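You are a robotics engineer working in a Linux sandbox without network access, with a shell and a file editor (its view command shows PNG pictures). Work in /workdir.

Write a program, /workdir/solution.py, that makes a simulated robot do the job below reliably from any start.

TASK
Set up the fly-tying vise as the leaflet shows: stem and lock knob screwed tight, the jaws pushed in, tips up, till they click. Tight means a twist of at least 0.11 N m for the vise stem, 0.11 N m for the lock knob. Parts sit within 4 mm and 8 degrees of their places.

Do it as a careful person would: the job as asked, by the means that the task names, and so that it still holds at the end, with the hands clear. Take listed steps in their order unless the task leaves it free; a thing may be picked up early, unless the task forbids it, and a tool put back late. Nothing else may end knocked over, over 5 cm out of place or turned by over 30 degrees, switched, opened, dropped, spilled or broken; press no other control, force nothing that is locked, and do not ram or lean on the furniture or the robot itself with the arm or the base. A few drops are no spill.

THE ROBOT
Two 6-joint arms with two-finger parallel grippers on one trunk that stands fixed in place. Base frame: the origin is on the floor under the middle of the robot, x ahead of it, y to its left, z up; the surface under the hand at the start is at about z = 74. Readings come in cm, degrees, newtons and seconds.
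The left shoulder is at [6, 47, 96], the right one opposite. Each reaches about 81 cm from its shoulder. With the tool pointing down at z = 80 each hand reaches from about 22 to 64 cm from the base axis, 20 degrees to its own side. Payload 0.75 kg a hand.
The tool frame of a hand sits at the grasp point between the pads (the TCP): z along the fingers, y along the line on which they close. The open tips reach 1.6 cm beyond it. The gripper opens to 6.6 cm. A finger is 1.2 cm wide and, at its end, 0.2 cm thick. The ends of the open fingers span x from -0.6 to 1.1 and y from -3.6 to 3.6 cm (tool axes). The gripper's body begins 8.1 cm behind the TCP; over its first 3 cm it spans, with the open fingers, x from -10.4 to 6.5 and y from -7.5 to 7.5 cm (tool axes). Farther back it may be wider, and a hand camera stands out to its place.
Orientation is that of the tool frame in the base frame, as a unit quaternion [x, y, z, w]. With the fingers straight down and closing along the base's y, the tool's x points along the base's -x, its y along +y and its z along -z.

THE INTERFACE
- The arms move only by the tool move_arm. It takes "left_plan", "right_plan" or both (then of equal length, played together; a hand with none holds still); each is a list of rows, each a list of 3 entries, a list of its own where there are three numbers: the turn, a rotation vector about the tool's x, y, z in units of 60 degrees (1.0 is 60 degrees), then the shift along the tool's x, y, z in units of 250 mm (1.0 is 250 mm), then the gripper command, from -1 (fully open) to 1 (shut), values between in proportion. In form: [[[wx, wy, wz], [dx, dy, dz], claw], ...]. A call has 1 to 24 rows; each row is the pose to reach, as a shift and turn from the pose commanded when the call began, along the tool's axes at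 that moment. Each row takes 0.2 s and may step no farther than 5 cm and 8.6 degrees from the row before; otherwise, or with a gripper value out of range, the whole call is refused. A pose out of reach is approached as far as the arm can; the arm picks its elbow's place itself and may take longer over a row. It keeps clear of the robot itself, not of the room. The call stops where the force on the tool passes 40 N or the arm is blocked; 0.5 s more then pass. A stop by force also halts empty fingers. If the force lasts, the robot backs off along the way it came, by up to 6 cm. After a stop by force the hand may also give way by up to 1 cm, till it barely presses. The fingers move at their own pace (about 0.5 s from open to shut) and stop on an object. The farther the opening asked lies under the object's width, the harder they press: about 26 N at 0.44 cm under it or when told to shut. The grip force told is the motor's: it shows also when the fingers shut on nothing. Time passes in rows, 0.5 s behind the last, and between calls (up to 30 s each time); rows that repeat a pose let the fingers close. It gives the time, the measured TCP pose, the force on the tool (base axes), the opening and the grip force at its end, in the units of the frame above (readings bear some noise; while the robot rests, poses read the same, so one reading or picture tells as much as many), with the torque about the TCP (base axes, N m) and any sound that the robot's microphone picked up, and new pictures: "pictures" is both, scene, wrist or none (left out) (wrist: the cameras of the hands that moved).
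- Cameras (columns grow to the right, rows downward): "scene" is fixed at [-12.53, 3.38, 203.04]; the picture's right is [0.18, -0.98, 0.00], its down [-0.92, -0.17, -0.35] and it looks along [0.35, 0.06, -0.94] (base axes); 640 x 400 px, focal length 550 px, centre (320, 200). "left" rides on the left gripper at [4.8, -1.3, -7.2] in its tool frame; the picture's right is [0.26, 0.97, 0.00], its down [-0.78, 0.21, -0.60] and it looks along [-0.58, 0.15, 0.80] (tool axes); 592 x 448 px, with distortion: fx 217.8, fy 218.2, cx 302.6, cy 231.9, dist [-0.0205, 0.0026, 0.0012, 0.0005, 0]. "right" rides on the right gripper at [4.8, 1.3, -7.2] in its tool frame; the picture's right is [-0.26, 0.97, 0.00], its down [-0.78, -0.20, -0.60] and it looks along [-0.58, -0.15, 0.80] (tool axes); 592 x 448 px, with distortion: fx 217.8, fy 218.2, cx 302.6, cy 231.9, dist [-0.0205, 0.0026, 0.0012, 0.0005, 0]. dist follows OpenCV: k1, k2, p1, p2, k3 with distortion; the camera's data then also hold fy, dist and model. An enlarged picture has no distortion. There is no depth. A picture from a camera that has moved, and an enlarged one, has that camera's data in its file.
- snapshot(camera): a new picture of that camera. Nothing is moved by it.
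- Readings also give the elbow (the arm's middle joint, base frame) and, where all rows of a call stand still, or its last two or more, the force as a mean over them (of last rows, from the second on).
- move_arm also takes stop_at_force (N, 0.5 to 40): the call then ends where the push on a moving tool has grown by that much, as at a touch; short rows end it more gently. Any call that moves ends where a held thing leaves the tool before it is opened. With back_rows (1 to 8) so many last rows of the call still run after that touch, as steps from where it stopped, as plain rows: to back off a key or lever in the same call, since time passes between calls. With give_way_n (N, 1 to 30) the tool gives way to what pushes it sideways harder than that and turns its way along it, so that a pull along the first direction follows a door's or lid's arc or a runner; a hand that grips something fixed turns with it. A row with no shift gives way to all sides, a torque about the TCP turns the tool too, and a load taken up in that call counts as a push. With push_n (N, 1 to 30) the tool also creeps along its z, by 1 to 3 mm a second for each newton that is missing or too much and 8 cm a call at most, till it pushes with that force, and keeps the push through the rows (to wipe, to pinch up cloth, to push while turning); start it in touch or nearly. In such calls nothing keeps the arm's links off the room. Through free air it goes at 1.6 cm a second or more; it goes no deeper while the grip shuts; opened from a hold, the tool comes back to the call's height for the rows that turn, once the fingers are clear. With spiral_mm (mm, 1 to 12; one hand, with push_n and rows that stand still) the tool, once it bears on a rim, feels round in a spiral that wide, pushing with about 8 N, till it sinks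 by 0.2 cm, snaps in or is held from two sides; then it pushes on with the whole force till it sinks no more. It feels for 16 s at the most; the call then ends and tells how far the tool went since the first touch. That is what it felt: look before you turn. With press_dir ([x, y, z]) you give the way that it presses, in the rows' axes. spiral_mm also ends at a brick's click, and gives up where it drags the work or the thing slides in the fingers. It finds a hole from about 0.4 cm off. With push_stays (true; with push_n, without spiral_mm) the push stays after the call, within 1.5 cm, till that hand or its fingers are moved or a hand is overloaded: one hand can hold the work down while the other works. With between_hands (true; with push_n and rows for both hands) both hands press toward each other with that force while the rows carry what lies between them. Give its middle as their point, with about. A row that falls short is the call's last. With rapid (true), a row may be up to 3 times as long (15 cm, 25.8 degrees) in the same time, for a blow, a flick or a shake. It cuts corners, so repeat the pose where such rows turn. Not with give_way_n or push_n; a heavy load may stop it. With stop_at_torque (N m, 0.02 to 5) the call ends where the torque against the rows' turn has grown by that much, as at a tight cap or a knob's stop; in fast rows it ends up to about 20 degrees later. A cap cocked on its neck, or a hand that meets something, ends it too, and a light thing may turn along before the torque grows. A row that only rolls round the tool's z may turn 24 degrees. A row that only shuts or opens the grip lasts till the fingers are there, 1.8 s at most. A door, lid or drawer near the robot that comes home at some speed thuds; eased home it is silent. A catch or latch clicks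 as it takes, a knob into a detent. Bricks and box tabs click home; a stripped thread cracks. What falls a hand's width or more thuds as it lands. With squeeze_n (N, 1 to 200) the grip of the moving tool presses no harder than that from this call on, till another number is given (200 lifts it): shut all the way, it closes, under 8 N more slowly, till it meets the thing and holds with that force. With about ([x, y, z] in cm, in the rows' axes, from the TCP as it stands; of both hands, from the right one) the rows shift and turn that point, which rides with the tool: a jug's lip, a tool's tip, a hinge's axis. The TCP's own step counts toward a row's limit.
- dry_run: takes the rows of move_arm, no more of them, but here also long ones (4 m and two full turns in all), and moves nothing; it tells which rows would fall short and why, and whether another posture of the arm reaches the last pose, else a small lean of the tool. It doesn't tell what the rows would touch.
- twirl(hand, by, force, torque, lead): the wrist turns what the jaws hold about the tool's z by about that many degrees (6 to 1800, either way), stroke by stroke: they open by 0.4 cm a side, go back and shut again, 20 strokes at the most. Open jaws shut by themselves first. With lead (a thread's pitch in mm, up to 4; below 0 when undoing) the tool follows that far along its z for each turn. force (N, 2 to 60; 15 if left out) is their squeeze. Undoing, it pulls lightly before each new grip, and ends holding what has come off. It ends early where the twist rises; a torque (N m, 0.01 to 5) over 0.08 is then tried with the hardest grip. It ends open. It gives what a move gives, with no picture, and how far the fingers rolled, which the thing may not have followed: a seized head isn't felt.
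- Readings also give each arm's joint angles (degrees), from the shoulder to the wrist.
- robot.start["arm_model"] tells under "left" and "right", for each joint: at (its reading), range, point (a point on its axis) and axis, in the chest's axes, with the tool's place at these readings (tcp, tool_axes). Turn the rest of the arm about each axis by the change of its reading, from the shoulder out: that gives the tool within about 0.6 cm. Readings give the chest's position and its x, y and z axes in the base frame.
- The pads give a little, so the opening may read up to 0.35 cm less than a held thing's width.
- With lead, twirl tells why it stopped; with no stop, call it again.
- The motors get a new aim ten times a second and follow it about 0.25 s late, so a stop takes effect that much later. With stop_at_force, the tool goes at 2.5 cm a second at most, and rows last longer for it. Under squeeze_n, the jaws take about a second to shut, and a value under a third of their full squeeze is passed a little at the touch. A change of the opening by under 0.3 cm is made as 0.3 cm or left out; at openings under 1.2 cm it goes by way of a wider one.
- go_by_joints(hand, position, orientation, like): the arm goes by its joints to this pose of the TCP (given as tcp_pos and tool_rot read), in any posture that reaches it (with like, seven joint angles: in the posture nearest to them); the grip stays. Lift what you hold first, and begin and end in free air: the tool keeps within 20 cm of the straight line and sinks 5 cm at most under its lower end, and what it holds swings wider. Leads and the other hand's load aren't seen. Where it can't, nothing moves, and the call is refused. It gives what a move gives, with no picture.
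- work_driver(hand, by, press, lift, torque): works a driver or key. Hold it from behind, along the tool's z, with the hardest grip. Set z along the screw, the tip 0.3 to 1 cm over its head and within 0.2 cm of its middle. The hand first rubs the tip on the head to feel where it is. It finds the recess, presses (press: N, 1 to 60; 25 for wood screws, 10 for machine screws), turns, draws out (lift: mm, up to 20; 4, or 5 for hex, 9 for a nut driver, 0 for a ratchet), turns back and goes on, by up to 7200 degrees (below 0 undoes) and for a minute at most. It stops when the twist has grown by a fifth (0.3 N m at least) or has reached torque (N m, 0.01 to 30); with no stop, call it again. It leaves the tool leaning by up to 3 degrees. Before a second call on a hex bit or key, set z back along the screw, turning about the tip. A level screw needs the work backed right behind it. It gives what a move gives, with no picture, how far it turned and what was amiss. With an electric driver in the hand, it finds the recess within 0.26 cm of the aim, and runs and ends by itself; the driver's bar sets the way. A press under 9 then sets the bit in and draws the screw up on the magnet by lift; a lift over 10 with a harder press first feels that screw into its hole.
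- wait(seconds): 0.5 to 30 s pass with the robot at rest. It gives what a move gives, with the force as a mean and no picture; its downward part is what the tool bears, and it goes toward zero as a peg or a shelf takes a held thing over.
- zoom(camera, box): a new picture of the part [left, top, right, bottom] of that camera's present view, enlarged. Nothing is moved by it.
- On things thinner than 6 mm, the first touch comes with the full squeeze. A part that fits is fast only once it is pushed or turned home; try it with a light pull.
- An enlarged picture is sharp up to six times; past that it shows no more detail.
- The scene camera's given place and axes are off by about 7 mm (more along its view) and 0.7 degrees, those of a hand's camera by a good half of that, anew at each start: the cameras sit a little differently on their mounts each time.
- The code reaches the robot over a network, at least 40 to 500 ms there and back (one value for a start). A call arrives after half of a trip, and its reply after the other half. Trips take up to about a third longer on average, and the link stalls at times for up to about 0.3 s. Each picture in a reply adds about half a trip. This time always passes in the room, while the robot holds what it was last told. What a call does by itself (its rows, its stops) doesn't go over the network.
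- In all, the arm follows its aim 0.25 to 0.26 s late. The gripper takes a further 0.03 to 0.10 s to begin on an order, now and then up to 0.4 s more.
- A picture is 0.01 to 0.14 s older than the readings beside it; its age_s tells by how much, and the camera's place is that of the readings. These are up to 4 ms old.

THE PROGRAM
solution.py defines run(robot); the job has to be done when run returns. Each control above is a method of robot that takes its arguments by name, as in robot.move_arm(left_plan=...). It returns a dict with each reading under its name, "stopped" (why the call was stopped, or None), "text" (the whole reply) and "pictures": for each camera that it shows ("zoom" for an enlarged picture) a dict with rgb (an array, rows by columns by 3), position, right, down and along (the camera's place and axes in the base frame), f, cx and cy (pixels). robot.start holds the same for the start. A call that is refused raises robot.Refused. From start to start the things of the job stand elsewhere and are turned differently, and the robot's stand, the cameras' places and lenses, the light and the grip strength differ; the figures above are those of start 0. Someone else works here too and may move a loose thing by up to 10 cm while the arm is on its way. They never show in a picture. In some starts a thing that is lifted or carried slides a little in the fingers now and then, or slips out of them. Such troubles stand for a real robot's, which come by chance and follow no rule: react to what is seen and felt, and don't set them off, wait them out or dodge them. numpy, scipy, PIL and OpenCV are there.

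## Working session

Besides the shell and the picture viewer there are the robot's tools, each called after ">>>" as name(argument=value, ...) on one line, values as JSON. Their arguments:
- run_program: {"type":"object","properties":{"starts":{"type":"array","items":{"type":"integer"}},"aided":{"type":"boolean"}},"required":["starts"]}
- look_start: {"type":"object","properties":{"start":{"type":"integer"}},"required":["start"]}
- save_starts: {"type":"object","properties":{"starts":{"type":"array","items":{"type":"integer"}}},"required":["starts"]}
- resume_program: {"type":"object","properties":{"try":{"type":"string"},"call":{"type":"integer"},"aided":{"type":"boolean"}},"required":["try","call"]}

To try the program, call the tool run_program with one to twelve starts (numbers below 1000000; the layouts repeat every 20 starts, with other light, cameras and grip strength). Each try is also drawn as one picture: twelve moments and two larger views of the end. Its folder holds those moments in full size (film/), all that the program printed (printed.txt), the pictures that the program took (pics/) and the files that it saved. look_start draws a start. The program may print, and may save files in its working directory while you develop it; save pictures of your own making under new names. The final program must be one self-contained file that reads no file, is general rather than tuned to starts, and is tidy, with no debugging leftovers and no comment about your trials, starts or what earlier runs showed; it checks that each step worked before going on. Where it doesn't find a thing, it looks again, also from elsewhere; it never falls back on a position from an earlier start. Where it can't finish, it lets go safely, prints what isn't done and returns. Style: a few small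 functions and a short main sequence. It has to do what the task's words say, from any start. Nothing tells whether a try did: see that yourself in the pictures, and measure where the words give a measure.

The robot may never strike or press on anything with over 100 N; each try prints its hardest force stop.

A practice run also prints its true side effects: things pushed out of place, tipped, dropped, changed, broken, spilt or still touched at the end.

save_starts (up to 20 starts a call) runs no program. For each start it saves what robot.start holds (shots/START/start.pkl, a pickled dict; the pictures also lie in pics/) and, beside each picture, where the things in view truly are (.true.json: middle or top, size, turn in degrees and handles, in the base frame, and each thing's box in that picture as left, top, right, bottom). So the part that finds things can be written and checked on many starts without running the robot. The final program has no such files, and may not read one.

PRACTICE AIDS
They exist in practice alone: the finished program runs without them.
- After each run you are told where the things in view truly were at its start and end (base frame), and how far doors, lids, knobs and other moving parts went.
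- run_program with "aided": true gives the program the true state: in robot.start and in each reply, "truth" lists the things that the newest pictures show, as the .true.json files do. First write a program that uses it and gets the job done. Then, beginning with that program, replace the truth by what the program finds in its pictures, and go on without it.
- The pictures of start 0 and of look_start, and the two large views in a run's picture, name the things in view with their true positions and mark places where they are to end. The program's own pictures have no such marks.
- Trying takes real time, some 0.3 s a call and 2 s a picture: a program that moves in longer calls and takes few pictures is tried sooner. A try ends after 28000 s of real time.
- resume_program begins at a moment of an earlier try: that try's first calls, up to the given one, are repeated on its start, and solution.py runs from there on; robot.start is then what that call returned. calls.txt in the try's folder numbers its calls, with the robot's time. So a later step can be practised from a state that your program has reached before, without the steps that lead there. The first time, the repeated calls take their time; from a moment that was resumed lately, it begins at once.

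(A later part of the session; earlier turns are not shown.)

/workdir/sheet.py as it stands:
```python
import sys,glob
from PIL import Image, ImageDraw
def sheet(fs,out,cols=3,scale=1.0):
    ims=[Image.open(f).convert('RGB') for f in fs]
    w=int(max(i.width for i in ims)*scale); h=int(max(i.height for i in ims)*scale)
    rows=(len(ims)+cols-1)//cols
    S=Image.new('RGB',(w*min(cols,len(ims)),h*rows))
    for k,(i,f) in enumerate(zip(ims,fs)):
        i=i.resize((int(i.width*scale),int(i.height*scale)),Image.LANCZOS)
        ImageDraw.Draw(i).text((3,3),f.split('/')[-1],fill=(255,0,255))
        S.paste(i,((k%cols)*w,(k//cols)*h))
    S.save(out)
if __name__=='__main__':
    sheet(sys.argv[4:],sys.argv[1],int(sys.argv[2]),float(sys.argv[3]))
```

```bash
cd /workdir; cat src/arm.py src/plan.py
```

```text
# ---------------------------------------------------------------- moving and looking

PLAY, SAG = np.array([0.3, 0.72, 0.48, 0.22, 0.15, 0.22]), np.array([0, 1.3, 0.9, 0, 0, 0])
PARKED, OPEN = np.array([10.0, -25, 110, 0, 85, 10]), 6.6


def read_pose(reply, side):
    return frame(reply[side + "_tcp_pos"], Rotation.from_quat(reply[side + "_tool_rot"]).as_matrix())


def camera_pose(data):
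    return frame(data["position"], Rotation.from_matrix(np.c_[data["right"], data["down"], data["along"]]).as_matrix())


def pointing(azimuth, tilt):
    """The tool turned down and then tilted towards an azimuth, with its camera on the lower side."""
    return turn(Z, azimuth) @ turn(Y, 180 - tilt)


def densified(path, step):
    pieces = [np.linspace(a, b, int(np.abs(b - a).max() / step) + 2)[1:] for a, b in zip(path, path[1:])]
    return np.vstack([path[0], *pieces])


def strides(poses):
    """The distances and angles from each pose to the next."""
    turns = Rotation.from_matrix(poses[:, :3, :3])
    return norm(np.diff(poses[:, :3, 3], axis=0), axis=1), np.degrees((turns[:-1].inv() * turns[1:]).magnitude())


class Arm:
    """One arm. Poses given to it are true ones: its errors, sag and friction are made up for."""

    def __init__(self, robot, world, side):
        self.robot, self.world, self.side, self.lens = robot, world, side, robot.start["pictures"][side]
        self.mount = inv(read_pose(robot.start, side)) @ camera_pose(self.lens)
        self.lag, self.claw, self.wood, self.other = np.zeros(6), -1.0, None, None
        world.add_hand(side, self.mount)
        self.read(robot.start)
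        self.aim = self.command_for(self.joints, self.lag)

    @property
    def pose(self):
        return self.world.pose(self.side)

    def read(self, reply):
        joints = np.delete(reply[self.side + "_joint angles"], 2)
        self.joints = sharpened(self.side, joints, read_pose(reply, self.side))
        self.gap = reply[self.side + "_finger_gap"]
        self.world.hand_read(self.side, self.joints, self.gap)

    def command_for(self, joints, lag):
        return joints + lag - SAG * leverage(self.side, joints)

    def joints_for(self, poses):
        true = joint_angles(self.side, poses)
        return true - self.world.joint_errors(self.side, true)

    def rows(self, commands):
        steps = inv(hand_pose(self.side, self.aim)) @ hand_pose(self.side, commands)
        turns = Rotation.from_matrix(steps[:, :3, :3]).as_rotvec(degrees=True)
        return [[(t / 60).tolist(), (s / 25).tolist(), self.claw] for t, s in zip(turns, steps[:, :3, 3])]

    def play(self, commands, **options):
        reply = self.robot.move_arm(**{self.side + "_plan": self.rows(commands)}, pictures="none", **options)
        self.aim = commands[-1]
        self.read(reply)
        return reply

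    def rest(self):
        """Takes it that the hand hangs free, so that what it is off its command is friction and sag alone."""
        self.lag = np.clip(self.aim - self.command_for(self.joints, 0), -PLAY, PLAY)
        self.aim = self.command_for(self.joints, self.lag)

    def commands(self, path, speed):
        """Joint commands, one a row, that lead each joint by its friction along the path."""
        path, lags = densified(path, 0.2), [self.lag]
        for move in np.diff(path, axis=0):
            lags.append(np.clip(lags[-1] + 8 * move, -PLAY, PLAY))
        commands, self.lag = np.vstack([self.aim, self.command_for(path, np.array(lags))]), lags[-1]
        commands = densified(commands, 0.3)
        cm, degrees = strides(hand_pose(self.side, commands))
        effort = np.cumsum(np.maximum(cm / (speed / 5), degrees / min(7.5, speed)))
        return commands[1:][np.searchsorted(effort, np.linspace(0, effort[-1], int(effort[-1]) + 2)[1:])]

    def follow(self, path, speed=21, touching=False):
        commands = self.commands(path, speed)
        for part in np.array_split(commands, len(commands) // 24 + 1):
            reply = self.play(part)
            if reply["stopped"]:
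                self.rest()
                raise Trouble(f"the {self.side} arm was stopped: {reply['stopped']}")
        if not touching:
            self.rest()
        return reply

    def straight(self, start, goal):
        """The postures along a straight line near the present pose."""
        twist = offset(start, goal)
        shares = np.linspace(0, 1, int(norm(twist * np.repeat([1, 20], 3))) + 2)
        return self.joints_for(np.array([nudge(start, s * twist - self.world.value[self.side]) for s in shares]))

    def slide(self, goal, speed=8, start=None):
        """Moves straight to a pose. With a start, the hand is in touch and its command goes on from there."""
        path = self.straight(self.pose if start is None else start, goal)
        if np.abs(np.diff(path, axis=0)).max() > 40:
            raise Trouble("the wrist is at the end of its travel")
        return self.follow(path, speed, touching=start is not None)

    def shake(self, goal, sway=0.0, axis=Z, rows=8, hardest=1.7):
        """Goes to a near pose with a dying shake that frees the joints of their friction, circling it on the way."""
        rounds = [frame(turn(axis, 360 * k / rows)[:3, :3] @ aligning(Z, axis)[:3, 0] * sway) for k in range(rows)]
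        joints = self.joints_for(np.array([nudge(pose @ goal, -self.world.value[self.side]) for pose in rounds]))
        lags = np.linspace(hardest, 1, rows) * np.resize([1, -1], rows)
        self.lag = np.zeros(6)
        return self.play(np.vstack([self.command_for(joints, lags[:, None] * PLAY), self.command_for(joints.mean(0), 0)]))

    def press(self, direction, newtons, **options):
        """Lets the robot creep in a direction (base frame) until it pushes that hard."""
        ends = hand_pose(self.side, self.straight(self.pose, frame(direction) @ self.pose))
        way = unit((inv(ends[0]) @ ends[-1])[:3, 3]).tolist()
        reply = self.play(np.tile(self.aim, (options.pop("rows", 3), 1)), push_n=newtons, press_dir=way, **options)
        self.aim = self.command_for(self.joints, self.lag)
        return reply

    def set_gap(self, gap, **options):
        self.claw = float(np.clip(1 - 2 * gap / OPEN, -1, 1))
        return self.play(self.aim[None], **options)

    def clearance(self, path, most=3.0):
        """How near the hand, its load and the forearm come to anything along a path of postures."""
        world, load = self.world, self.world.riders(self.side)
        points = np.vstack([hand_cloud(round(self.gap, 1))]
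                           + [apply(inv(self.pose) @ world.pose(name), cloud(SHAPES[name])) for name in load])
        return self.room(hand_pose(self.side, path + world.joint_errors(self.side, path)), points, load, most)

    def room(self, poses, points, ignored=(), most=3.0):
        obstacles = self.world.obstacles([self.side, *ignored])
        return clearance(np.vstack([apply(pose, points) for pose in poses]), obstacles, most)

    def travel(self, pose_or_joints):
        """Goes through free air by the joints, lifting and drawing in the arm as far as is needed."""
        goal = pose_or_joints if pose_or_joints.ndim == 1 else self.joints_for(pose_or_joints)
        wanted, routes = min(2.5, self.clearance(np.array([self.joints, goal])) - 0.3), []
        for lift, fold in (0, 0), (6, 0), (12, 0), (14, 10), (22, 5), (30, 20), (42, 20), (55, 35):
            ups = np.clip([self.joints, goal] + np.array([0, -lift, fold, 0, 0, 0]), LOWEST - 3, HIGHEST + 3)
            path = np.array([self.joints, *ups, goal])
            routes.append((self.clearance(densified(path, 2.5)), path))
            if routes[-1][0] >= wanted:
                break
        room, path = max(routes, key=lambda route: route[0])
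        if room < min(wanted, 0):
            raise Trouble("there is no free way for the " + self.side + " arm")
        for _ in range(3):
            self.follow(path)
            path = np.array([self.joints, goal])
            if np.abs(path[0] - goal).max() < 1.5:
                break

    def face(self, target, distance, tilts=(0, 15, 30, 45), azimuths=range(-90, 91, 15), dislike=None):
        """Points the camera at a spot from a handy direction. Tells whether there was one."""
        ways = list(itertools.product(tilts, azimuths))
        poses = np.array([frame(target) @ pointing(a, t) @ shift(1, 0, 7 - distance) for t, a in ways])
        joints = self.joints_for(poses)
        cost = strain(joints) + np.abs(joints - self.joints).max(1) / 300 + [tilts.index(t) / 6 for t, _ in ways]
        cost += [dislike(pose @ self.mount[:, 3]) for pose in poses] if dislike else 0
        for k in np.argsort(cost)[:min(25, np.isfinite(cost).sum())]:
            if self.clearance(joints[k][None]) > 2.5:
                self.travel(joints[k])
                return True
        return False

    def picture(self, points):
        """A picture enlarged to just take in the points."""
        lens, seen = self.lens, apply(inv(self.world.pose(self.side + " camera")), points)
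        size = np.array(lens["rgb"].shape[1::-1])
        pixels = np.clip([lens["cx"], lens["cy"]] + lens["f"] * seen[:, :2] / np.maximum(seen[:, 2:], 1), 0, size)
        half = size / 2 * np.clip((np.ptp(pixels, axis=0) / size).max(), 0.18, 1)
        middle = np.clip((pixels.min(0) + pixels.max(0)) / 2, half, size - half)
        box = np.r_[middle - half, middle + half].round().astype(int).tolist()
        data = self.robot.zoom(camera=self.side, box=box)["pictures"]["zoom"]
        self.joints = sharpened(self.side, self.joints, camera_pose(data) @ inv(self.mount))
        self.world.hand_read(self.side, self.joints, self.gap)
        first = self.wood is None
        self.wood = wood_colour(data["rgb"]) if first else self.wood
        picture = Picture(self.side, data, self.wood)
        if first:
            self.world.fit(picture, self.side)
        return picture

    def wide_picture(self):
        return self.picture(apply(self.pose, block((-1.5, 6), (-5, 5), (0, 1.6))))

    def look(self, name, spots=None, margin=1.5):
        """Takes a picture of a thing, or just of some spots, and fits all that shows. Tells if the thing fitted."""
        world = self.world
        spots = apply(world.pose(name), CORNERS[name]) if spots is None else np.reshape(spots, (-1, 3))
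        picture = self.picture((spots[:, None] + margin * np.vstack([np.eye(3), -np.eye(3)])).reshape(-1, 3))
        misfit = world.fit(picture, name)
        for other in RESTS:
            if other in world.parent and other not in (name, "leaflet"):
                world.fit(picture, other, 0.35)
        return misfit is not None and misfit < 0.45
# ---------------------------------------------------------------- choosing grasps

# For each part: the points at which it is gripped, its width there, and the sides from which the hand may come.
HANDLES = {"pedestal": ([2.3 * Z], 2.76, ANY_WAY), "stem": ([4.5 * Z, 6.5 * Z, 8.5 * Z], 1.2, ANY_WAY),
           "dish": ([Z], 2.2, ANY_WAY), "sleeve": ([5.5 * Z, 4 * Z], 1.8, ANY_WAY), "cradle": ([Z], 2.18, ANY_WAY),
           "head": ([1.1 * Z + 0.3 * X], 2.34, (0, 180)), "knob": ([Z], 2.38, ANY_WAY), "jaws": ([3.9 * X], 1.52, (0, 180))}
TILTS = [sign * tilt for tilt in (0, 12, 24, 34, 42, 50, 58, 66, 75, 90, 105, 120, 135, 150, 165) for sign in (1, -1)][1:]
SPREAD = 1.6


def spun(pose, yaws=ANY_WAY):
    return products([pose], [turn(Z, yaw) for yaw in yaws])


@functools.cache
def grasps(name):
    """Tool poses in the part's frame, and what speaks against each."""
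    points, _, sides = HANDLES[name]
    poses = products([frame(point) for point in points], spun(np.eye(4), sides), [pointing(0, t) for t in TILTS],
                     [shift(-0.2, 0, -depth) for depth in (0, 0.5, 0.9)])
    lever, blind = norm(poses[:, :3, 3], axis=1), poses[:, 2, 0] > 0.3
    return poses, np.resize([0, 0.05, 0.15], len(poses)) + 0.08 * lever + 0.35 * blind


def effort(arm, poses):
    """How awkward tool poses are for an arm; endless where it can't take them."""
    lowest = poses[..., 2, 3] + (poses[..., 2, :3] @ HAND_CORNERS.T).min(-1) - arm.world.pose("table")[2, 3]
    joints = joint_angles(arm.side, poses) - arm.world.value[arm.side + " errors"][:6]
    return strain(joints) + np.where((lowest > 0.25) & (poses[..., 2, 2] < 0.2), 0, np.inf)


def room_to_grip(arm, name, pose, grasp, entry=np.eye(4)):
    """How freely the hand gets to and from a part at this pose."""
    open_hand, hand = hand_cloud(HANDLES[name][1] + SPREAD), pose @ grasp
    room = clearance(apply(grasp, open_hand), [(np.eye(4), SHAPES[name])], 0.6) + 0.1
    for poses in [hand], [hand @ shift(z=-3), hand @ shift(z=-7), pose @ entry @ grasp]:
        if room > 0.25:
            room = arm.room(poses, open_hand, [name, arm.other.side], room)
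    return room


def choose(arm, name, start, goals, entry, options=None, goal_costs=0):
    """The best way for an arm to take a part at start and bring it to one of the goals: cost, grasp and goal."""
    options, costs = options or grasps(name)
    if start is not None:
        costs = costs + effort(arm, start @ options) + 0.3 * effort(arm, start @ options @ shift(z=-7))
    options, costs = options[costs < np.inf], costs[costs < np.inf]
    ends = [effort(arm, (goals @ way)[:, None] @ options) for way in (np.eye(4), entry)]
    totals = costs + np.maximum(*ends) + np.reshape(goal_costs, (-1, 1))
    rooms, best = {}, (np.inf, None, None)

    def room(pose, grasp, way):
        key = (np.round(pose @ grasp, 1) + 0).tobytes()
        if key not in rooms:
            rooms[key] = room_to_grip(arm, name, pose, grasp, way)
        return rooms[key]

    for g, k in zip(*np.unravel_index(np.argsort(totals, axis=None)[:6000], totals.shape)):
        if totals[g, k] >= best[0] or len(rooms) > 500:
            break
        least = 0.7 if start is None else room(start, options[k], np.eye(4))
        least = min(least, room(goals[g], options[k], entry)) if least > 0.25 else least
        if least > 0.25 and totals[g, k] + 0.7 - least < best[0]:
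            best = totals[g, k] + 0.7 - least, options[k], goals[g]
    return best
```

```bash
cd /workdir; cat src/job.py exp/devlib.py exp/stem3.py build.py
```

```text
# ---------------------------------------------------------------- handling parts

OUTLOOKS = {"left": [(38, 15), (53, 15), (55, 38), (39, 42)], "right": [(38, -18), (52, -15), (51, 4), (37, 0)]}


def survey(arms, names):
    """Photographs the table from above with both hands, from new places each time, until these things are found."""
    world = arms[0].world
    for change in (0, 0), (-5, 6), (5, -6):
        pictures = []
        for arm in arms:
            arm.other.travel(PARKED)
            for spot in np.add(OUTLOOKS[arm.side], change):
                if arm.face(np.r_[spot, TABLE_HEIGHT], 36):
                    pictures.append(arm.wide_picture())
                    world.keep(pictures[-1], f"view {len(pictures)}")
        names = [name for name in names if not discover(world, pictures, name)]
        if not names:
            return
    raise Trouble("not found: " + ", ".join(names))


def upright_as(pose, goal):
    """The goal for a round part, turned about its axis so that the part need not turn."""
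    return frame(goal[:3, 3]) @ aligning(pose[:3, 2], goal[:3, 2]) @ frame(np.zeros(3), pose[:3, :3])


def approach(arm, name, grasp):
    """Brings the open hand round a part, looking on the way."""
    world = arm.world
    arm.set_gap(HANDLES[name][1] + SPREAD)
    arm.travel(world.pose(name) @ grasp @ shift(z=-7))
    for back in 3, 0:
        if not arm.look(name):
            raise Trouble("the " + name + " is not where it was")
        arm.slide(world.pose(name) @ grasp @ shift(z=-back))
    for _ in range(2):
        if distance(arm.pose, world.pose(name) @ grasp) > 0.2:
            arm.slide(world.pose(name) @ grasp)


def grip(arm, name):
    """Shuts the hand on a part, which then lies squarely between the fingers."""
    world, (points, width, sides) = arm.world, HANDLES[name]
    arm.set_gap(0)
    arm.rest()
    if not width - 0.55 < arm.gap < width + 0.3:
        raise Trouble("the grip on the " + name + " missed")
    pose = inv(arm.pose) @ world.pose(name)
    handle = min(apply(pose, points), key=norm)
    across = pose[:3, :3] @ (pose[1, :3] * ([1, 1, 0] if len(sides) > 2 else Y))
    pose = frame(handle * [1, 0, 1]) @ aligning(across, Y) @ frame(-handle) @ pose
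    spread = np.r_[0.15, 0.07, 0.15, np.radians([1.2, 3, 1.2])]
    world.put(name, arm.pose @ pose, spread, arm.side, apply(arm.pose, handle))


def pick(arm, name, grasp):
    approach(arm, name, grasp)
    grip(arm, name)
    arm.slide(shift(z=3) @ arm.pose)
    arm.look(name)


def hand_for(arm, name, goal):
    """The tool pose that brings a held part to a goal."""
    return goal @ inv(arm.world.value[name])


def let_go(arm, name, parent, spread):
    world = arm.world
    world.attach(name, parent)
    arm.set_gap(HANDLES[name][1] + SPREAD)
    arm.rest()
    world.loosen(name, spread)


def watch(arm, spot):
    """Has the free hand look at a spot from the side, across the other camera's line of sight."""
    world = arm.world
    sight = unit(spot - world.pose(arm.other.side + " camera")[:3, 3])
    ring = spot + circle(1.6, 0, sides=6)

    def dislike(eye):
        blockers = [(frame(-eye[:3]) @ pose, solids) for pose, solids in world.obstacles([arm.side, "stem", "table"])]
        return 1.5 * (unit(spot - eye[:3]) @ sight) ** 2 + hidden(ring - eye[:3], blockers).mean()

    return arm.face(spot, 24, (70, 60, 80, 50, 40), heading(spot - shoulder(arm.side)) + np.arange(-60, 61, 15), dislike)


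def inspect(arm, name, spot):
    """Both cameras look closely at where a held part meets the vise."""
    for looker in arm, arm.other:
        arm.world.loosen(looker.side, doubt(0.06, 0.1))
    arm.world.loosen(name, doubt(0.04, 0.3))
    return [looker.look(name, spot, 3) for looker in (arm.other, arm)]
import pickle, time, sys, os
np.set_printoptions(precision=2, suppress=True, linewidth=200)
T0=time.time(); CALLS=[0]; LAST={}
def log(*a): 
    with open('log.txt','a') as f: print('[%d %.0fs]'%(CALLS[0],LAST.get('time_s',0)),*a,file=f)
class Logged:
    def __init__(self,robot): self._r=robot; self.start=robot.start; self.Refused=robot.Refused; LAST.update(robot.start)
    def __getattr__(self,name):
        def call(**k):
            CALLS[0]+=1
            r=getattr(self._r,name)(**k); LAST.update(r)
            if name not in('zoom',):
                known=('time_s','left_','right_','chest')
                extra=[l for l in r['text'].split('\n') if not l.startswith(known) and 'joints allow' not in l and not l.startswith('truth')]
                if r.get('stopped') or extra: log('   !',name,r.get('stopped'),extra)
            return r
        return call
NAMES={'vise pedestal':'pedestal','vise stem board':'stem board','vise jaws board':'jaws board','leaflet':'leaflet','clippings dish':'dish','spacer sleeve':'sleeve','bobbin cradle':'cradle','rotary head':'head','vise stem':'stem','lock knob':'knob','vise jaws':'jaws'}
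def truth(*names):
    T=LAST.get('truth') or []
    if isinstance(T,dict): T=T.get('things',[])
    return {NAMES.get(t['name']):(t['centre'],t.get('yaw'),t.get('tilt')) for t in T if NAMES.get(t['name']) in names}
def draw(W,pic,k=1.5):
    im=cv2.resize(pic.rgb,None,fx=k,fy=k,interpolation=cv2.INTER_CUBIC)
    for n in W.things():
        if any(s.paint for s in W.shapes[n]):
            for u in W.outline(pic,n).pixels: cv2.circle(im,tuple(int(x) for x in np.round((u+0.5)*k-0.5)),1,(255,0,0),-1)
    return im
_look,_picture,_fit=Arm.look,Arm.picture,World.fit; FITS={}; PIC=[None]
def picture(self,points):
    PIC[0]=_picture(self,points); return PIC[0]
def fit(self,picture,name,worst=0.45):
    r=_fit(self,picture,name,worst)
    if r is not None: FITS[name]=round(float(r),2)
    return r
def state(W): return dict(W.__dict__,shapes=None)
def look(self,name,*spots,**k):
    FITS.clear(); W=self.world; before=inv(self.pose)@W.pose(name); keep=copy.deepcopy(state(W)); r=_look(self,name,*spots,**k); p=PIC[0]
    log('look',self.side,name,FITS,'moved',offset(before,inv(self.pose)@W.pose(name))*np.repeat([1,57.3],3))
    cv2.imwrite('L%03d_%s_%s.jpg'%(CALLS[0],self.side[0],name),draw(W,p)[...,::-1])
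    pickle.dump((keep,state(W),{a.side:a.gap for a in (self,self.other)},self.side,self.wood,dict(rgb=p.rgb,f=p.f,cx=p.centre[0]+.5,cy=p.centre[1]+.5)),open('L%03d.pkl'%CALLS[0],'wb'))
    return r
Arm.look,Arm.picture,World.fit=look,picture,fit
def checkpoint(arms,tag):
    log('CHECKPOINT',tag)
    pickle.dump((CALLS[0],state(arms[0].world),[{k:v for k,v in a.__dict__.items() if k not in('robot','world','other')} for a in arms]),open('ck_%s.pkl'%tag,'wb'))
def restore(robot,path):
    CALLS[0],w,aa=pickle.load(open(path,'rb')); W=World(); W.__dict__.update(w,shapes=dict(SHAPES)); arms=[Arm.__new__(Arm) for _ in aa]
    for a,d,o in zip(arms,aa,arms[::-1]): a.__dict__.update(d,robot=robot,world=W,other=o); W.hand_read(a.side,a.joints,a.gap)
    return arms
def setup(robot):
    W=World(); arms=[Arm(robot,W,s) for s in HANDED]; arms[0].other,arms[1].other=arms[::-1]
    return arms
def err(a,b): return offset(a,b)*np.repeat([1,57.3],3)
def rel(W,n,p='pedestal'): return err(np.eye(4),inv(W.pose(p))@W.pose(n))
def run(robot):
    arms=setup(robot); L,R=arms; W=L.world
    survey(arms,list(RESTS)); checkpoint(arms,'survey')
    P=W.pose('pedestal')
    c,g,goal=choose(R,'stem',W.pose('stem'),spun(P@shift(z=2.4)),shift(z=1.5)); log('plan',c,g[:3,3],angle(-g[:3,2],Z)*np.sign(-g[2,0]))
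    pick(R,'stem',g); log('gap',R.gap,'in hand',err(inv(g),W.value['stem']),truth('stem'))
    hover=lambda z:hand_for(R,'stem',upright_as(W.pose('stem'),W.pose('pedestal')@shift(z=z)))
    R.travel(hand_for(R,'stem',shift(z=2.5)@goal))
    boss=apply(W.pose('pedestal'),[0,0,3.2])
    log('watch',watch(L,boss))
    R.look('stem');L.look('stem'); R.slide(hover(3.8),5)
    checkpoint(arms,'hover')
    for trial in range(5):
        inspect(R,'stem',boss); log('stem',rel(W,'stem'))
        trim=np.zeros(6); t0=LAST['time_s']
        for k in range(10):
            z=[3.3,3.2][k] if k<2 else 2.35
            want=upright_as(W.pose('stem'),W.pose('pedestal')@shift(z=z))
            r=R.shake(hand_for(R,'stem',nudge(want,trim)),0.1*(k>1))
            e=offset(W.pose('stem'),want); 
            if k>1: e[2]=0
            trim=trim+0.6*e
            log(k,'stem',rel(W,'stem'),'trim',trim[:3],r['right_contact_force'])
            if k>1 and rel(W,'stem')[2]<2.5: break
            if k%3==1: inspect(R,'stem',boss); log('   seen',rel(W,'stem'))
        inspect(R,'stem',boss); log('DONE',k,LAST['time_s']-t0,rel(W,'stem'),truth('stem'))
        R.rest(); R.slide(hover(3.8),4)
import sys
# build.py [final | dev MAIN SECONDS]
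PARTS='head geo shapes kin pic est world find arm plan job'.split()
import os
src=''.join(open(f'/workdir/src/{p}.py').read().rstrip('\n')+'\n\n\n' for p in PARTS if os.path.exists(f'/workdir/src/{p}.py')).rstrip('\n')+'\n'
if __name__=='__main__':
    if sys.argv[1]!='final':
        src+='\n\n'+open('/workdir/exp/devlib.py').read()+'\n\n'+open(sys.argv[2]).read()+f'''
_run=run
def run(robot):
    import faulthandler,traceback
    faulthandler.dump_traceback_later({int(sys.argv[3])}, exit=True)
    try: _run(Logged(robot))
    except Exception: traceback.print_exc(file=sys.stdout)
    print('wall',round(time.time()-T0),'cpu',round(time.process_time()))
'''
    open('/workdir/solution.py','w').write(src)
```

```bash
cd /workdir; cat src/find.py; cat runs/012_start6/log.txt | cut -c1-220 | head -150
```

```text
# ---------------------------------------------------------------- finding things

UPRIGHT, UPSIDE_DOWN, LYING = np.eye(4), turn(X, 180), turn(Y, 90)
ON_SIDE = [turn(X, 90), turn(X, -90)]
ANY_WAY = range(0, 360, 15)
# For each thing: the ways it may rest, how far it may lean there, and which ways it may point.
RESTS = {"pedestal": ([UPRIGHT], 0, ANY_WAY), "stem board": ([UPRIGHT], 0, ANY_WAY),
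         "jaws board": ([UPRIGHT], 0, range(0, 180, 15)), "leaflet": ([UPRIGHT], 0, range(-48, 49, 8)),
         "head": ([UPRIGHT, UPSIDE_DOWN, ON_SIDE[1]], 2, ANY_WAY), "jaws": ([shift(z=1), UPRIGHT, *ON_SIDE], 2, ANY_WAY),
         "dish": ([UPRIGHT, UPSIDE_DOWN], 3, ANY_WAY), "cradle": ([turn(Y, 3), *ON_SIDE], 4, ANY_WAY),
         "sleeve": ([UPRIGHT, LYING], 6, ANY_WAY), "knob": ([UPRIGHT, UPSIDE_DOWN, LYING], 14, ANY_WAY),
         "stem": ([shift(z=0.2), turn(Y, 92)], 1.5, ANY_WAY)}
ROUND = ("sleeve", "knob", "stem")


def blobs(world, picture, name):
    """Patches of a thing's paint that known things don't explain: how badly sized each is, and its ray."""
    solid, eye = SHAPES[name][name == "stem"], world.pose(picture.eye)
    mask = np.uint8(picture.paints == PAINTS.index(solid.paint.replace("steel", "white")))
    for pose, pieces in world.scene(picture).values():
        for piece in pieces:
            seen = apply(pose, piece.points)
            if piece.paint not in {None, "brown", "green"} - {solid.paint} and seen[:, 2].min() > 1:
                rim = cv2.convexHull(picture.pixels(seen).astype(np.int32))
                cv2.polylines(cv2.fillConvexPoly(mask, rim, 0), [rim], True, 0, 5)
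    _, _, sizes, middles = cv2.connectedComponentsWithStats(cv2.morphologyEx(mask, cv2.MORPH_OPEN, np.ones((3, 3))))
    for box, middle in zip(sizes[1:], middles[1:]):
        ray = picture.ray(middle)
        depth = (world.pose("table")[2, 3] + solid.centre[2] - eye[2, 3]) / (eye[2, :3] @ ray)
        share = box[4] * (depth / picture.f) ** 2 * norm(ray) ** -1 / (solid.hull.area / 4)
        spot, cut = apply(eye, depth * ray), not picture.inside(np.array([box[:2], box[:2] + box[2:4]]), 0).all()
        if depth > 0 and 18 < spot[0] < 90 and -45 < spot[1] < 65 and 0.12 < share < 4:
            yield abs(np.log(share)) + 0.5 * cut + depth / 60, picture, spot


def guesses(world, name, picture, spot):
    """Rough poses for a thing seen at a spot, each with its misfit."""
    eye, solids, (rests, _, yaws) = world.pose(picture.eye), SHAPES[name], RESTS[name]
    key, ray = solids[name == "stem"], spot - eye[:3, 3]
    reach = np.linspace(-0.5, 0.5, 11) * key.radius
    shifts = np.array(list(itertools.product(reach, reach, [0])))
    blockers = [(pose, pieces[:4]) for pose, pieces in [world.scene(picture)[picture.side]]]
    for rest in rests:
        rest = shift(z=world.height_at(spot) - (CORNERS[name] @ rest[2, :3]).min()) @ rest
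        middle = apply(rest, key.centre)
        at = eye[:3, 3] + ray * (middle[2] - eye[2, 3]) / ray[2]
        for yaw in [0] if name in ROUND and abs(rest[2, 2]) > 0.9 else yaws:
            pose = frame(at) @ turn(Z, yaw) @ frame(-middle) @ rest
            outline = Outline(picture, inv(eye) @ pose, solids, blockers, 70).thinned(70)
            if outline.shown > 0.25:
                cm = 0.05 * key.radius + 0.1 * norm(apply(eye, outline.points) - at, axis=1)
                moved = picture.pixels(outline.points + (shifts @ eye[:3, :3])[:, None])
                misfits = outline.misfit(moved, cm * picture.f / outline.points[:, 2])
                yield misfits.min(), picture, frame(shifts[misfits.argmin()]) @ pose, at


def evidence(world, pictures, name):
    """Fits a thing to each of the pictures that shows it. Gives how much they speak for it."""
    total = 0
    for picture in pictures:
        shown = world.outline(picture, name).shown
        misfit = world.fit(picture, name) if shown > 0.25 else None
        total += 0 if misfit is None else shown * max(0.45 - misfit, -0.25)
        if total < 0 and picture is pictures[0]:
            break
    return total


def discover(world, pictures, name):
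    """Looks for a thing all over some pictures. Tells whether it was found."""
    world.parent.pop(name, None)
    spots = []
    for _, picture, spot in sorted((b for p in pictures for b in blobs(world, p, name)), key=lambda b: b[0]):
        if sum(norm(spot - other) < 2 + SHAPES[name][0].radius for _, other in spots) < 2 + (name == "leaflet"):
            spots.append((picture, spot))
    rough = sorted((guess for spot in spots[:7] for guess in guesses(world, name, *spot)), key=lambda guess: guess[0])
    lean, trials = RESTS[name][1], []
    for _, picture, pose, pivot in rough[:14]:
        tried = any(support > 0.3 and distance(pose, trial.pose(name)) < 2.5 for support, trial in trials)
        if len(trials) < 6 and not tried:
            trial = world.fork()
            spread = doubt(0.25 + 0.1 * SHAPES[name][0].radius, lean, 0.3 * (lean > 0), 7)
            trial.put(name, pose, spread, pivot=pivot)
            trial.tie(picture, name)
            trials.append((evidence(trial, sorted(pictures, key=lambda p: p is not picture), name), trial))
    support, best = max(trials, key=lambda trial: trial[0], default=(0, None))
    if support > 0.12:
        world.__dict__ = best.__dict__
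    return support > 0.12
[18 18s] CHECKPOINT survey
[18 18s] plan 1.2103452712108258 [-0.04  0.16  6.61] 34.00000000000001
[21 42s] look right stem {'stem': 0.27, 'pedestal': 0.26, 'stem board': 0.31, 'jaws board': 0.19, 'head': 0.32, 'jaws': 0.71, 'dish': 0.14, 'cradle': 0.04, 'sleeve': 0.05, 'knob': 0.95} moved [-0.19  0.03 -0.28 -1.15 -0.
[23 45s] look right stem {'stem': 0.24, 'pedestal': 0.23, 'stem board': 0.36, 'jaws board': 0.15, 'head': 0.33, 'jaws': 0.65, 'dish': 0.28, 'cradle': 0.11, 'sleeve': 0.37, 'knob': 0.16} moved [-0.07 -0.17 -0.02 -0.33 -0.
[28 50s] look right stem {'stem': 0.3, 'stem board': 0.25, 'head': 0.32, 'knob': -0.24} moved [-0.07  0.02 -0.03 -0.21 -0.36  0.11]
[28 50s] gap 1.08 in hand [-0.19  0.02 -0.14  0.   -0.42  0.43] {'stem': ([42.8, -19.6, 86.6], -88.0, 0)}
[30 59s] watch True
[31 59s] look right stem {'stem': 0.26, 'pedestal': -0.05, 'jaws board': 0.38, 'jaws': 0.4, 'dish': 0.26, 'cradle': 0.16} moved [ 0.02 -0.01  0.04  0.04  0.08  0.01]
[32 59s] look left stem {'stem': 0.42, 'stem board': 0.29, 'head': 0.46, 'sleeve': 0.45, 'knob': 0.08} moved [-0.3  -0.34 -0.04  0.76 -0.63 -0.11]
[33 62s] CHECKPOINT hover
[34 62s] look left stem {'stem': 0.53, 'pedestal': 0.27, 'stem board': 0.62, 'head': 0.44, 'sleeve': 0.26, 'knob': 0.29} moved [-0.13  0.19 -0.07  0.03  0.03  0.27]
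[35 62s] look right stem {'stem': 0.62, 'pedestal': 0.37} moved [ 0. -0.  0.  0. -0. -0.]
[35 62s] stem [ -0.29   0.     3.82   0.47  -0.03 150.22]
[36 66s] 0 stem [ -0.3    0.16   2.82   0.26  -0.3  150.03] trim [-0.15  0.13  0.29] [-0.5, -1.3, -2.0]
[37 69s] 1 stem [ -0.11   0.19   2.54  -0.09  -0.12 149.94] trim [-0.19  0.26  0.68] [1.4, 3.6, -0.7]
[38 69s] look left stem {'stem': 0.43, 'pedestal': 0.21, 'stem board': 0.5, 'head': 0.46, 'knob': 0.07} moved [-0.33 -0.26 -0.23 -0.19 -0.02  0.36]
[39 69s] look right stem {'stem': 0.46, 'pedestal': 0.4} moved [ 0. -0.  0.  0. -0.  0.]
[39 69s]    seen [  0.27   0.34   2.77   0.18  -0.3  150.01]
[40 73s] 2 stem [  0.2   -0.1    2.82  -0.12   0.34 150.06] trim [-0.09  0.17  0.68] [0.1, -0.3, -1.5]
[41 75s] 3 stem [ -0.07   0.13   2.83   0.12  -0.05 150.03] trim [-0.11  0.26  0.68] [-1.0, -1.3, -1.3]
[42 78s] 4 stem [ -0.     0.     2.84  -0.41  -0.11 149.83] trim [-0.12  0.26  0.68] [-1.9, -2.2, -0.8]
[43 78s] look left stem {'stem': 0.41, 'pedestal': 0.19, 'stem board': 0.47, 'head': 0.44, 'sleeve': 0.24, 'knob': 0.15} moved [-0.19  0.01  0.12 -0.39 -0.22  0.06]
[44 78s] look right stem {'stem': 0.47, 'pedestal': 0.38} moved [ 0.  0.  0. -0. -0. -0.]
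[44 78s]    seen [  0.08   0.18   2.85  -0.16  -0.48 150.24]
[45 82s] 5 stem [  0.04  -0.06   2.43  -0.11   0.13 150.08] trim [-0.1   0.23  0.68] [0.6, 2.7, -2.4]
[46 82s] look left stem {'stem': 0.38, 'pedestal': 0.17, 'stem board': 0.48, 'head': 0.4, 'sleeve': 0.4, 'knob': 0.06} moved [-0.06  0.02  0.03 -0.41  0.5   0.08]
[47 82s] look right stem {'stem': 0.38, 'pedestal': 0.4} moved [-0.01 -0.04  0.01 -0.05 -0.    0.16]
[47 82s] DONE 5 20.300000000000004 [  0.11   0.07   2.41  -0.3    0.62 150.34] {'stem': ([41.5, 9.5, 85.2], -134.0, 1)}
[49 85s] look left stem {'stem': 0.41, 'pedestal': 0.17, 'stem board': 0.48, 'head': 0.42, 'sleeve': -0.25, 'knob': 0.17} moved [-0.05  0.   -0.03 -0.35  0.38  0.18]
[50 85s] look right stem {'stem': 0.56, 'pedestal': 0.37} moved [ 0.  0. -0.  0. -0.  0.]
[50 85s] stem [  0.     0.28   3.18   0.19  -0.39 150.41]
[51 90s] 0 stem [ -0.22  -0.34   4.17   0.12   0.95 150.44] trim [-0.18 -0.17 -0.52] [1.0, 1.4, -1.9]
[52 92s] 1 stem [ -0.1   -0.05   3.51  -0.09   0.08 150.28] trim [-0.24 -0.19 -0.7 ] [0.9, 1.0, -1.8]
[53 92s] look left stem {'stem': 0.4, 'pedestal': 0.19, 'stem board': 0.49, 'head': 0.45, 'sleeve': -0.15, 'knob': 0.14} moved [-0.04 -0.03  0.11 -0.3   0.51 -0.1 ]
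[54 92s] look right stem {'stem': 0.59, 'pedestal': 0.36} moved [-0. -0. -0. -0.  0. -0.]
[54 92s]    seen [ -0.     0.16   3.41  -0.43   0.36 150.63]
[55 96s] 2 stem [ -0.15  -0.28   2.79  -0.03   1.04 150.34] trim [-0.36 -0.33 -0.7 ] [0.9, 2.6, 2.9]
[56 99s] 3 stem [ -0.04   0.13   2.63   0.16   0.19 150.53] trim [-0.37 -0.25 -0.7 ] [1.4, 1.2, 1.6]
[57 101s] 4 stem [ -0.12   0.32   2.53  -0.07  -0.86 150.31] trim [-0.4  -0.04 -0.7 ] [-2.7, -5.6, -0.9]
[58 101s] look left stem {'stem': 0.31, 'pedestal': 0.22, 'stem board': 0.44, 'head': 0.45, 'sleeve': -0.08, 'knob': 0.17} moved [-0.02 -0.04 -0.09 -0.15  0.21 -0.08]
[59 101s] look right stem {'stem': 0.45, 'pedestal': 0.55} moved [-0.11 -0.    0.04  0.04  0.09  0.16]
[59 101s]    seen [  0.     0.32   2.47  -0.17  -1.09 150.38]
[60 106s] 5 stem [ -0.12   0.1    2.42   0.04  -0.07 150.22] trim [-0.45  0.03 -0.7 ] [-0.2, -2.5, -1.8]
[61 106s] look left stem {'stem': 0.4, 'pedestal': 0.2, 'stem board': 0.41, 'head': 0.4, 'sleeve': -0.05, 'knob': 0.14} moved [-0.1  -0.03  0.21  0.31 -0.18  0.33]
[62 106s] look right stem {'stem': 0.57, 'pedestal': 0.56} moved [ 0. -0. -0. -0.  0. -0.]
[62 106s] DONE 5 20.400000000000006 [ -0.02   0.28   2.4    0.18  -0.5  149.89] {'stem': ([41.7, 9.7, 85.3], -132.0, 3)}
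[64 109s] look left stem {'stem': 0.42, 'pedestal': 0.2, 'stem board': 0.44, 'head': 0.39, 'sleeve': 0.09, 'knob': 0.15} moved [-0.12 -0.02  0.12  0.54 -0.51  0.28]
[65 109s] look right stem {'stem': 0.57, 'pedestal': 0.52} moved [-0.  0. -0.  0. -0.  0.]
[65 109s] stem [  0.07   0.11   3.88  -0.12  -1.32 149.44]
[66 114s] 0 stem [ -0.01  -0.37   3.84  -0.41   0.85 149.21] trim [-0.06 -0.22 -0.32] [-1.2, -1.6, -1.8]
[67 116s] 1 stem [ -0.17  -0.11   3.32   0.37   0.61 149.28] trim [-0.17 -0.26 -0.39] [2.1, 3.7, -2.4]
[68 116s] look left stem {'stem': 0.45, 'pedestal': 0.16, 'stem board': 0.43, 'head': 0.4, 'sleeve': -0.1, 'knob': 0.22} moved [-0.03  0.01  0.02  0.03  0.01 -0.02]
[69 116s] look right stem {'stem': 0.51, 'pedestal': 0.45} moved [ 0. -0.  0. -0. -0.  0.]
[69 116s]    seen [ -0.05  -0.02   3.3    0.32   0.28 149.36]
[70 120s] 2 stem [ -0.17  -0.42   3.49  -0.03   1.53 149.28] trim [-0.32 -0.48 -0.39] [0.1, 0.7, -0.6]
[71 123s] 3 stem [ -0.13   0.18   2.95   0.02  -0.48 149.2 ] trim [-0.38 -0.36 -0.39] [-1.1, -1.4, -2.0]
[72 126s] 4 stem [ -0.17   0.23   2.58   0.08  -0.28 148.95] trim [-0.44 -0.21 -0.39] [2.0, 1.2, -2.9]
[73 126s] look left stem {'stem': 0.31, 'pedestal': 0.15, 'stem board': 0.43, 'head': 0.4, 'sleeve': 0.39, 'knob': 0.17} moved [-0.03 -0.07 -0.01 -0.42 -0.42  0.3 ]
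[74 126s] look right stem {'stem': 0.46, 'pedestal': 0.45} moved [-0. -0. -0.  0. -0. -0.]
[74 126s]    seen [  0.05   0.28   2.6    0.71  -0.83 149.3 ]
[75 130s] 5 stem [  0.31  -0.08   2.94  -0.3   -0.18 149.47] trim [-0.27 -0.29 -0.39] [-2.0, -3.0, -1.2]
[76 132s] 6 stem [  0.09  -0.05   2.82   0.01   0.1  149.67] trim [-0.23 -0.34 -0.39] [-0.2, -0.9, -2.2]
[77 135s] 7 stem [ -0.14   0.1    2.85   0.2   -0.24 149.75] trim [-0.3  -0.26 -0.39] [-0.4, -0.8, -1.9]
[78 135s] look left stem {'stem': 0.38, 'pedestal': 0.16, 'stem board': 0.44, 'head': 0.41, 'sleeve': -0.14, 'knob': 0.25} moved [-0.01  0.02 -0.02  0.41  0.23  0.53]
[79 135s] look right stem {'stem': 0.46, 'pedestal': 0.42} moved [ 0. -0. -0. -0.  0. -0.]
[79 135s]    seen [ -0.07   0.19   2.84   0.37  -0.09 149.16]
[80 139s] 8 stem [ -0.01  -0.2    2.99   0.08   0.52 148.91] trim [-0.33 -0.37 -0.39] [1.9, 2.7, -2.1]
[81 141s] 9 stem [  0.06  -0.17   3.02  -0.11   0.35 148.89] trim [-0.32 -0.48 -0.39] [1.7, 1.6, -1.4]
[82 141s] look left stem {'stem': 0.42, 'pedestal': 0.15, 'stem board': 0.44, 'head': 0.37, 'sleeve': 0.56, 'knob': 0.12} moved [ 0.03 -0.07  0.   -0.1  -0.15 -0.05]
[83 141s] look right stem {'stem': 0.54, 'pedestal': 0.35} moved [ 0.16 -0.05 -0.11  0.18 -0.47 -0.31]
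[83 141s] DONE 9 32.10000000000001 [  0.29  -0.22   2.94  -0.26  -0.26 149.81] {'stem': ([41.5, 9.7, 85.8], -132.0, 1)}
[85 144s] look left stem {'stem': 0.48, 'pedestal': 0.2, 'stem board': 0.44, 'head': 0.38, 'sleeve': 0.07, 'knob': 0.16} moved [-0.    0.01 -0.    0.    0.   -0.01]
[86 144s] look right stem {'stem': 0.5, 'pedestal': 0.29} moved [ 0.   -0.    0.01 -0.01 -0.06  0.02]
[86 144s] stem [ -0.03  -0.1    4.22   0.37   0.28 149.99]
[87 148s] 0 stem [ -0.12  -0.16   4.1   -0.1    0.76 149.94] trim [-0.09 -0.08 -0.48] [-0.1, -1.2, -2.1]
[88 151s] 1 stem [ -0.24  -0.34   4.09  -0.1    0.97 149.81] trim [-0.28 -0.25 -1.02] [-1.3, -3.5, -0.9]
[89 151s] look left stem {'stem': 0.45, 'pedestal': 0.17, 'stem board': 0.48, 'head': 0.41, 'sleeve': 0.06, 'knob': 0.25} moved [-0.06 -0.06  0.15 -0.09  0.1  -0.16]
[90 151s] look right stem {'stem': 0.5, 'pedestal': 0.29} moved [ 0.02 -0.01 -0.01 -0.03 -0.06 -0.02]
[90 151s]    seen [ -0.1   -0.16   4.05  -0.28   0.73 150.1 ]
[91 155s] 2 stem [ -0.08   0.04   2.24   0.21   0.11 150.03] trim [-0.32 -0.21 -1.02] [-0.4, 0.2, -0.9]
[92 155s] look left stem {'stem': 0.36, 'pedestal': 0.13, 'stem board': 0.49, 'head': 0.36, 'sleeve': 0.02, 'knob': 0.17} moved [-0.04  0.07 -0.06 -0.48  0.23  0.62]
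[93 155s] look right stem {'stem': 0.57, 'pedestal': 0.29} moved [-0.05 -0.08 -0.03  0.01  0.07 -0.01]
[93 155s] DONE 2 10.800000000000011 [ -0.05   0.15   2.29   0.65   0.71 150.17] {'stem': ([41.6, 9.4, 85.1], -133.0, 0)}
[95 158s] look left stem {'stem': 0.36, 'pedestal': 0.2, 'stem board': 0.48, 'head': 0.37, 'sleeve': -0.03, 'knob': 0.1} moved [-0.02 -0.03 -0.01  0.33 -0.08 -0.25]
[96 158s] look right stem {'stem': 0.61, 'pedestal': 0.32} moved [ 0.01 -0.02  0.    0.03 -0.12 -0.02]
[96 158s] stem [  0.05  -0.06   4.28  -0.67   0.01 149.86]
[97 162s] 0 stem [ -0.43  -0.57   4.8    0.01   1.63 149.59] trim [-0.33 -0.27 -0.9 ] [-1.2, -3.0, -1.2]
[98 165s] 1 stem [ -0.1   -0.03   3.47   0.1    0.34 149.39] trim [-0.39 -0.28 -1.06] [0.3, -0.1, -1.7]
[99 165s] look left stem {'stem': 0.48, 'pedestal': 0.15, 'stem board': 0.46, 'head': 0.36, 'sleeve': -0.05, 'knob': 0.12} moved [-0.    0.   -0.    0.01 -0.   -0.  ]
[100 165s] look right stem {'stem': 0.56, 'pedestal': 0.26} moved [ 0.   -0.    0.    0.   -0.01  0.  ]
[100 165s]    seen [ -0.02   0.     3.47   0.02   0.07 149.45]
[101 169s] 2 stem [ -0.1   -0.26   2.79   0.     0.88 149.39] trim [-0.49 -0.41 -1.06] [0.0, 0.6, -0.6]
[102 172s] 3 stem [ -0.09  -0.15   2.85  -0.06   0.42 149.4 ] trim [-0.56 -0.49 -1.06] [0.7, -0.8, -1.1]
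[103 174s] 4 stem [ -0.17   0.23   2.47   0.24  -0.35 149.43] trim [-0.63 -0.33 -1.06] [1.2, 3.6, -1.8]
[104 174s] look left stem {'stem': 0.38, 'pedestal': 0.11, 'stem board': 0.44, 'head': 0.37, 'sleeve': -0.08, 'knob': 0.1} moved [ 0.04 -0.02 -0.04 -0.58  0.05  0.61]
[105 174s] look right stem {'stem': 0.56, 'pedestal': 0.27} moved [-0.   -0.01 -0.    0.03  0.01 -0.04]
[105 174s] DONE 4 15.799999999999983 [ -0.03   0.26   2.43   1.02  -0.01 149.75] {'stem': ([41.6, 9.2, 85.3], -134.0, 1)}
```

```bash
cd /workdir; ls runs/012_start6 | head -80; cat exp/fine.py; cat t_fine.py | head -60
```

```text
L021.pkl
L021_r_stem.jpg
L023.pkl
L023_r_stem.jpg
L028.pkl
L028_r_stem.jpg
L031.pkl
L031_r_stem.jpg
L032.pkl
L032_l_stem.jpg
L034.pkl
L034_l_stem.jpg
L035.pkl
L035_r_stem.jpg
L038.pkl
L038_l_stem.jpg
L039.pkl
L039_r_stem.jpg
L043.pkl
L043_l_stem.jpg
L044.pkl
L044_r_stem.jpg
L046.pkl
L046_l_stem.jpg
L047.pkl
L047_r_stem.jpg
L049.pkl
L049_l_stem.jpg
L050.pkl
L050_r_stem.jpg
L053.pkl
L053_l_stem.jpg
L054.pkl
L054_r_stem.jpg
L058.pkl
L058_l_stem.jpg
L059.pkl
L059_r_stem.jpg
L061.pkl
L061_l_stem.jpg
L062.pkl
L062_r_stem.jpg
L064.pkl
L064_l_stem.jpg
L065.pkl
L065_r_stem.jpg
L068.pkl
L068_l_stem.jpg
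L069.pkl
L069_r_stem.jpg
L073.pkl
L073_l_stem.jpg
L074.pkl
L074_r_stem.jpg
L078.pkl
L078_l_stem.jpg
L079.pkl
L079_r_stem.jpg
L082.pkl
L082_l_stem.jpg
L083.pkl
L083_r_stem.jpg
L085.pkl
L085_l_stem.jpg
L086.pkl
L086_r_stem.jpg
L089.pkl
L089_l_stem.jpg
L090.pkl
L090_r_stem.jpg
L092.pkl
L092_l_stem.jpg
L093.pkl
L093_r_stem.jpg
L095.pkl
L095_l_stem.jpg
L096.pkl
L096_r_stem.jpg
L099.pkl
L099_l_stem.jpg
def run(robot):
    arms=setup(robot); L,R=arms; W=L.world; data=[]
    rng=np.random.default_rng(1)
    for a,pose in ((R,frame([40,8,102])@pointing(58,55)),(L,frame([40,12,102])@pointing(-45,10))):
        a.other.travel(PARKED); a.travel(pose); base=a.aim.copy(); log(a.joints)
        def go(cmds,tag):
            c0=a.aim.copy(); q0=a.joints.copy(); r=a.play(np.array(cmds)); data.append((a.side,tag,c0,q0,np.array(cmds),a.joints.copy(),r['time_s']))
        # staircase
        for sgn,n in ((1,8),(-1,16),(1,12)):
            for k in range(n): go([a.aim+sgn*0.3*PLAY],'stair')
        for k in range(8):
            c=base+rng.normal(size=6)*0.3
            amp=np.linspace(1.7,0.6,12)*np.resize([1,-1],12)
            go([c+s*PLAY for s in amp]+[c],'dither1')
        for k in range(8):
            c=base+rng.normal(size=6)*0.3
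            amp=np.repeat(np.linspace(1.6,0.6,10)*np.resize([1,-1],10),2)
            go([c+s*PLAY for s in amp]+[c],'dither2')
        for k in range(10):
            c=base+rng.choice([-1,1],6)*(PLAY+0.2)+rng.normal(size=6)*0.15
            s=np.linspace(0,1,9)[1:]; s=1-(1-s)**2
            go([a.aim+(c-a.aim)*x for x in s],'slow')
    pickle.dump(data,open('fine.pkl','wb'))
exec(open('/workdir/dev1.py').read())
for run in sys.argv[1:]:
    D=pickle.load(open(run+'/fine.pkl','rb'))
    for side in ('right','left'):
        d=[x for x in D if x[0]==side]; q0=d[0][3]; c0=d[0][2]
        print(run,side,q0)
        if run==sys.argv[1]:
            for x in d:
                if x[1]=='stair': print('  ',(x[4][-1]-c0)/PLAY,x[5]-q0,(x[4][-1]-x[5]))
        for tag in ('dither1','dither2','slow'):
            e=np.array([x[4][-1]-x[5] for x in d if x[1]==tag]); print(tag,'mean',e.mean(0),'sd',e.std(0))
            if tag=='slow': 
                s=np.array([np.sign(x[5]-x[3])*(np.abs(x[5]-x[3])>.03) for x in d if x[1]==tag])
                for j in range(6): print('    ',j,'up',e[s[:,j]>0,j],'down',e[s[:,j]<0,j])
```

```bash
cd /workdir; python3 sheet.py v/j1.png 2 1 runs/012_start6/L034_l_stem.jpg runs/012_start6/L035_r_stem.jpg runs/012_start6/L043_l_stem.jpg runs/012_start6/L044_r_stem.jpg; ls v | tail -3
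```

```text
sc1.png
sc2.png
sc3.png
```

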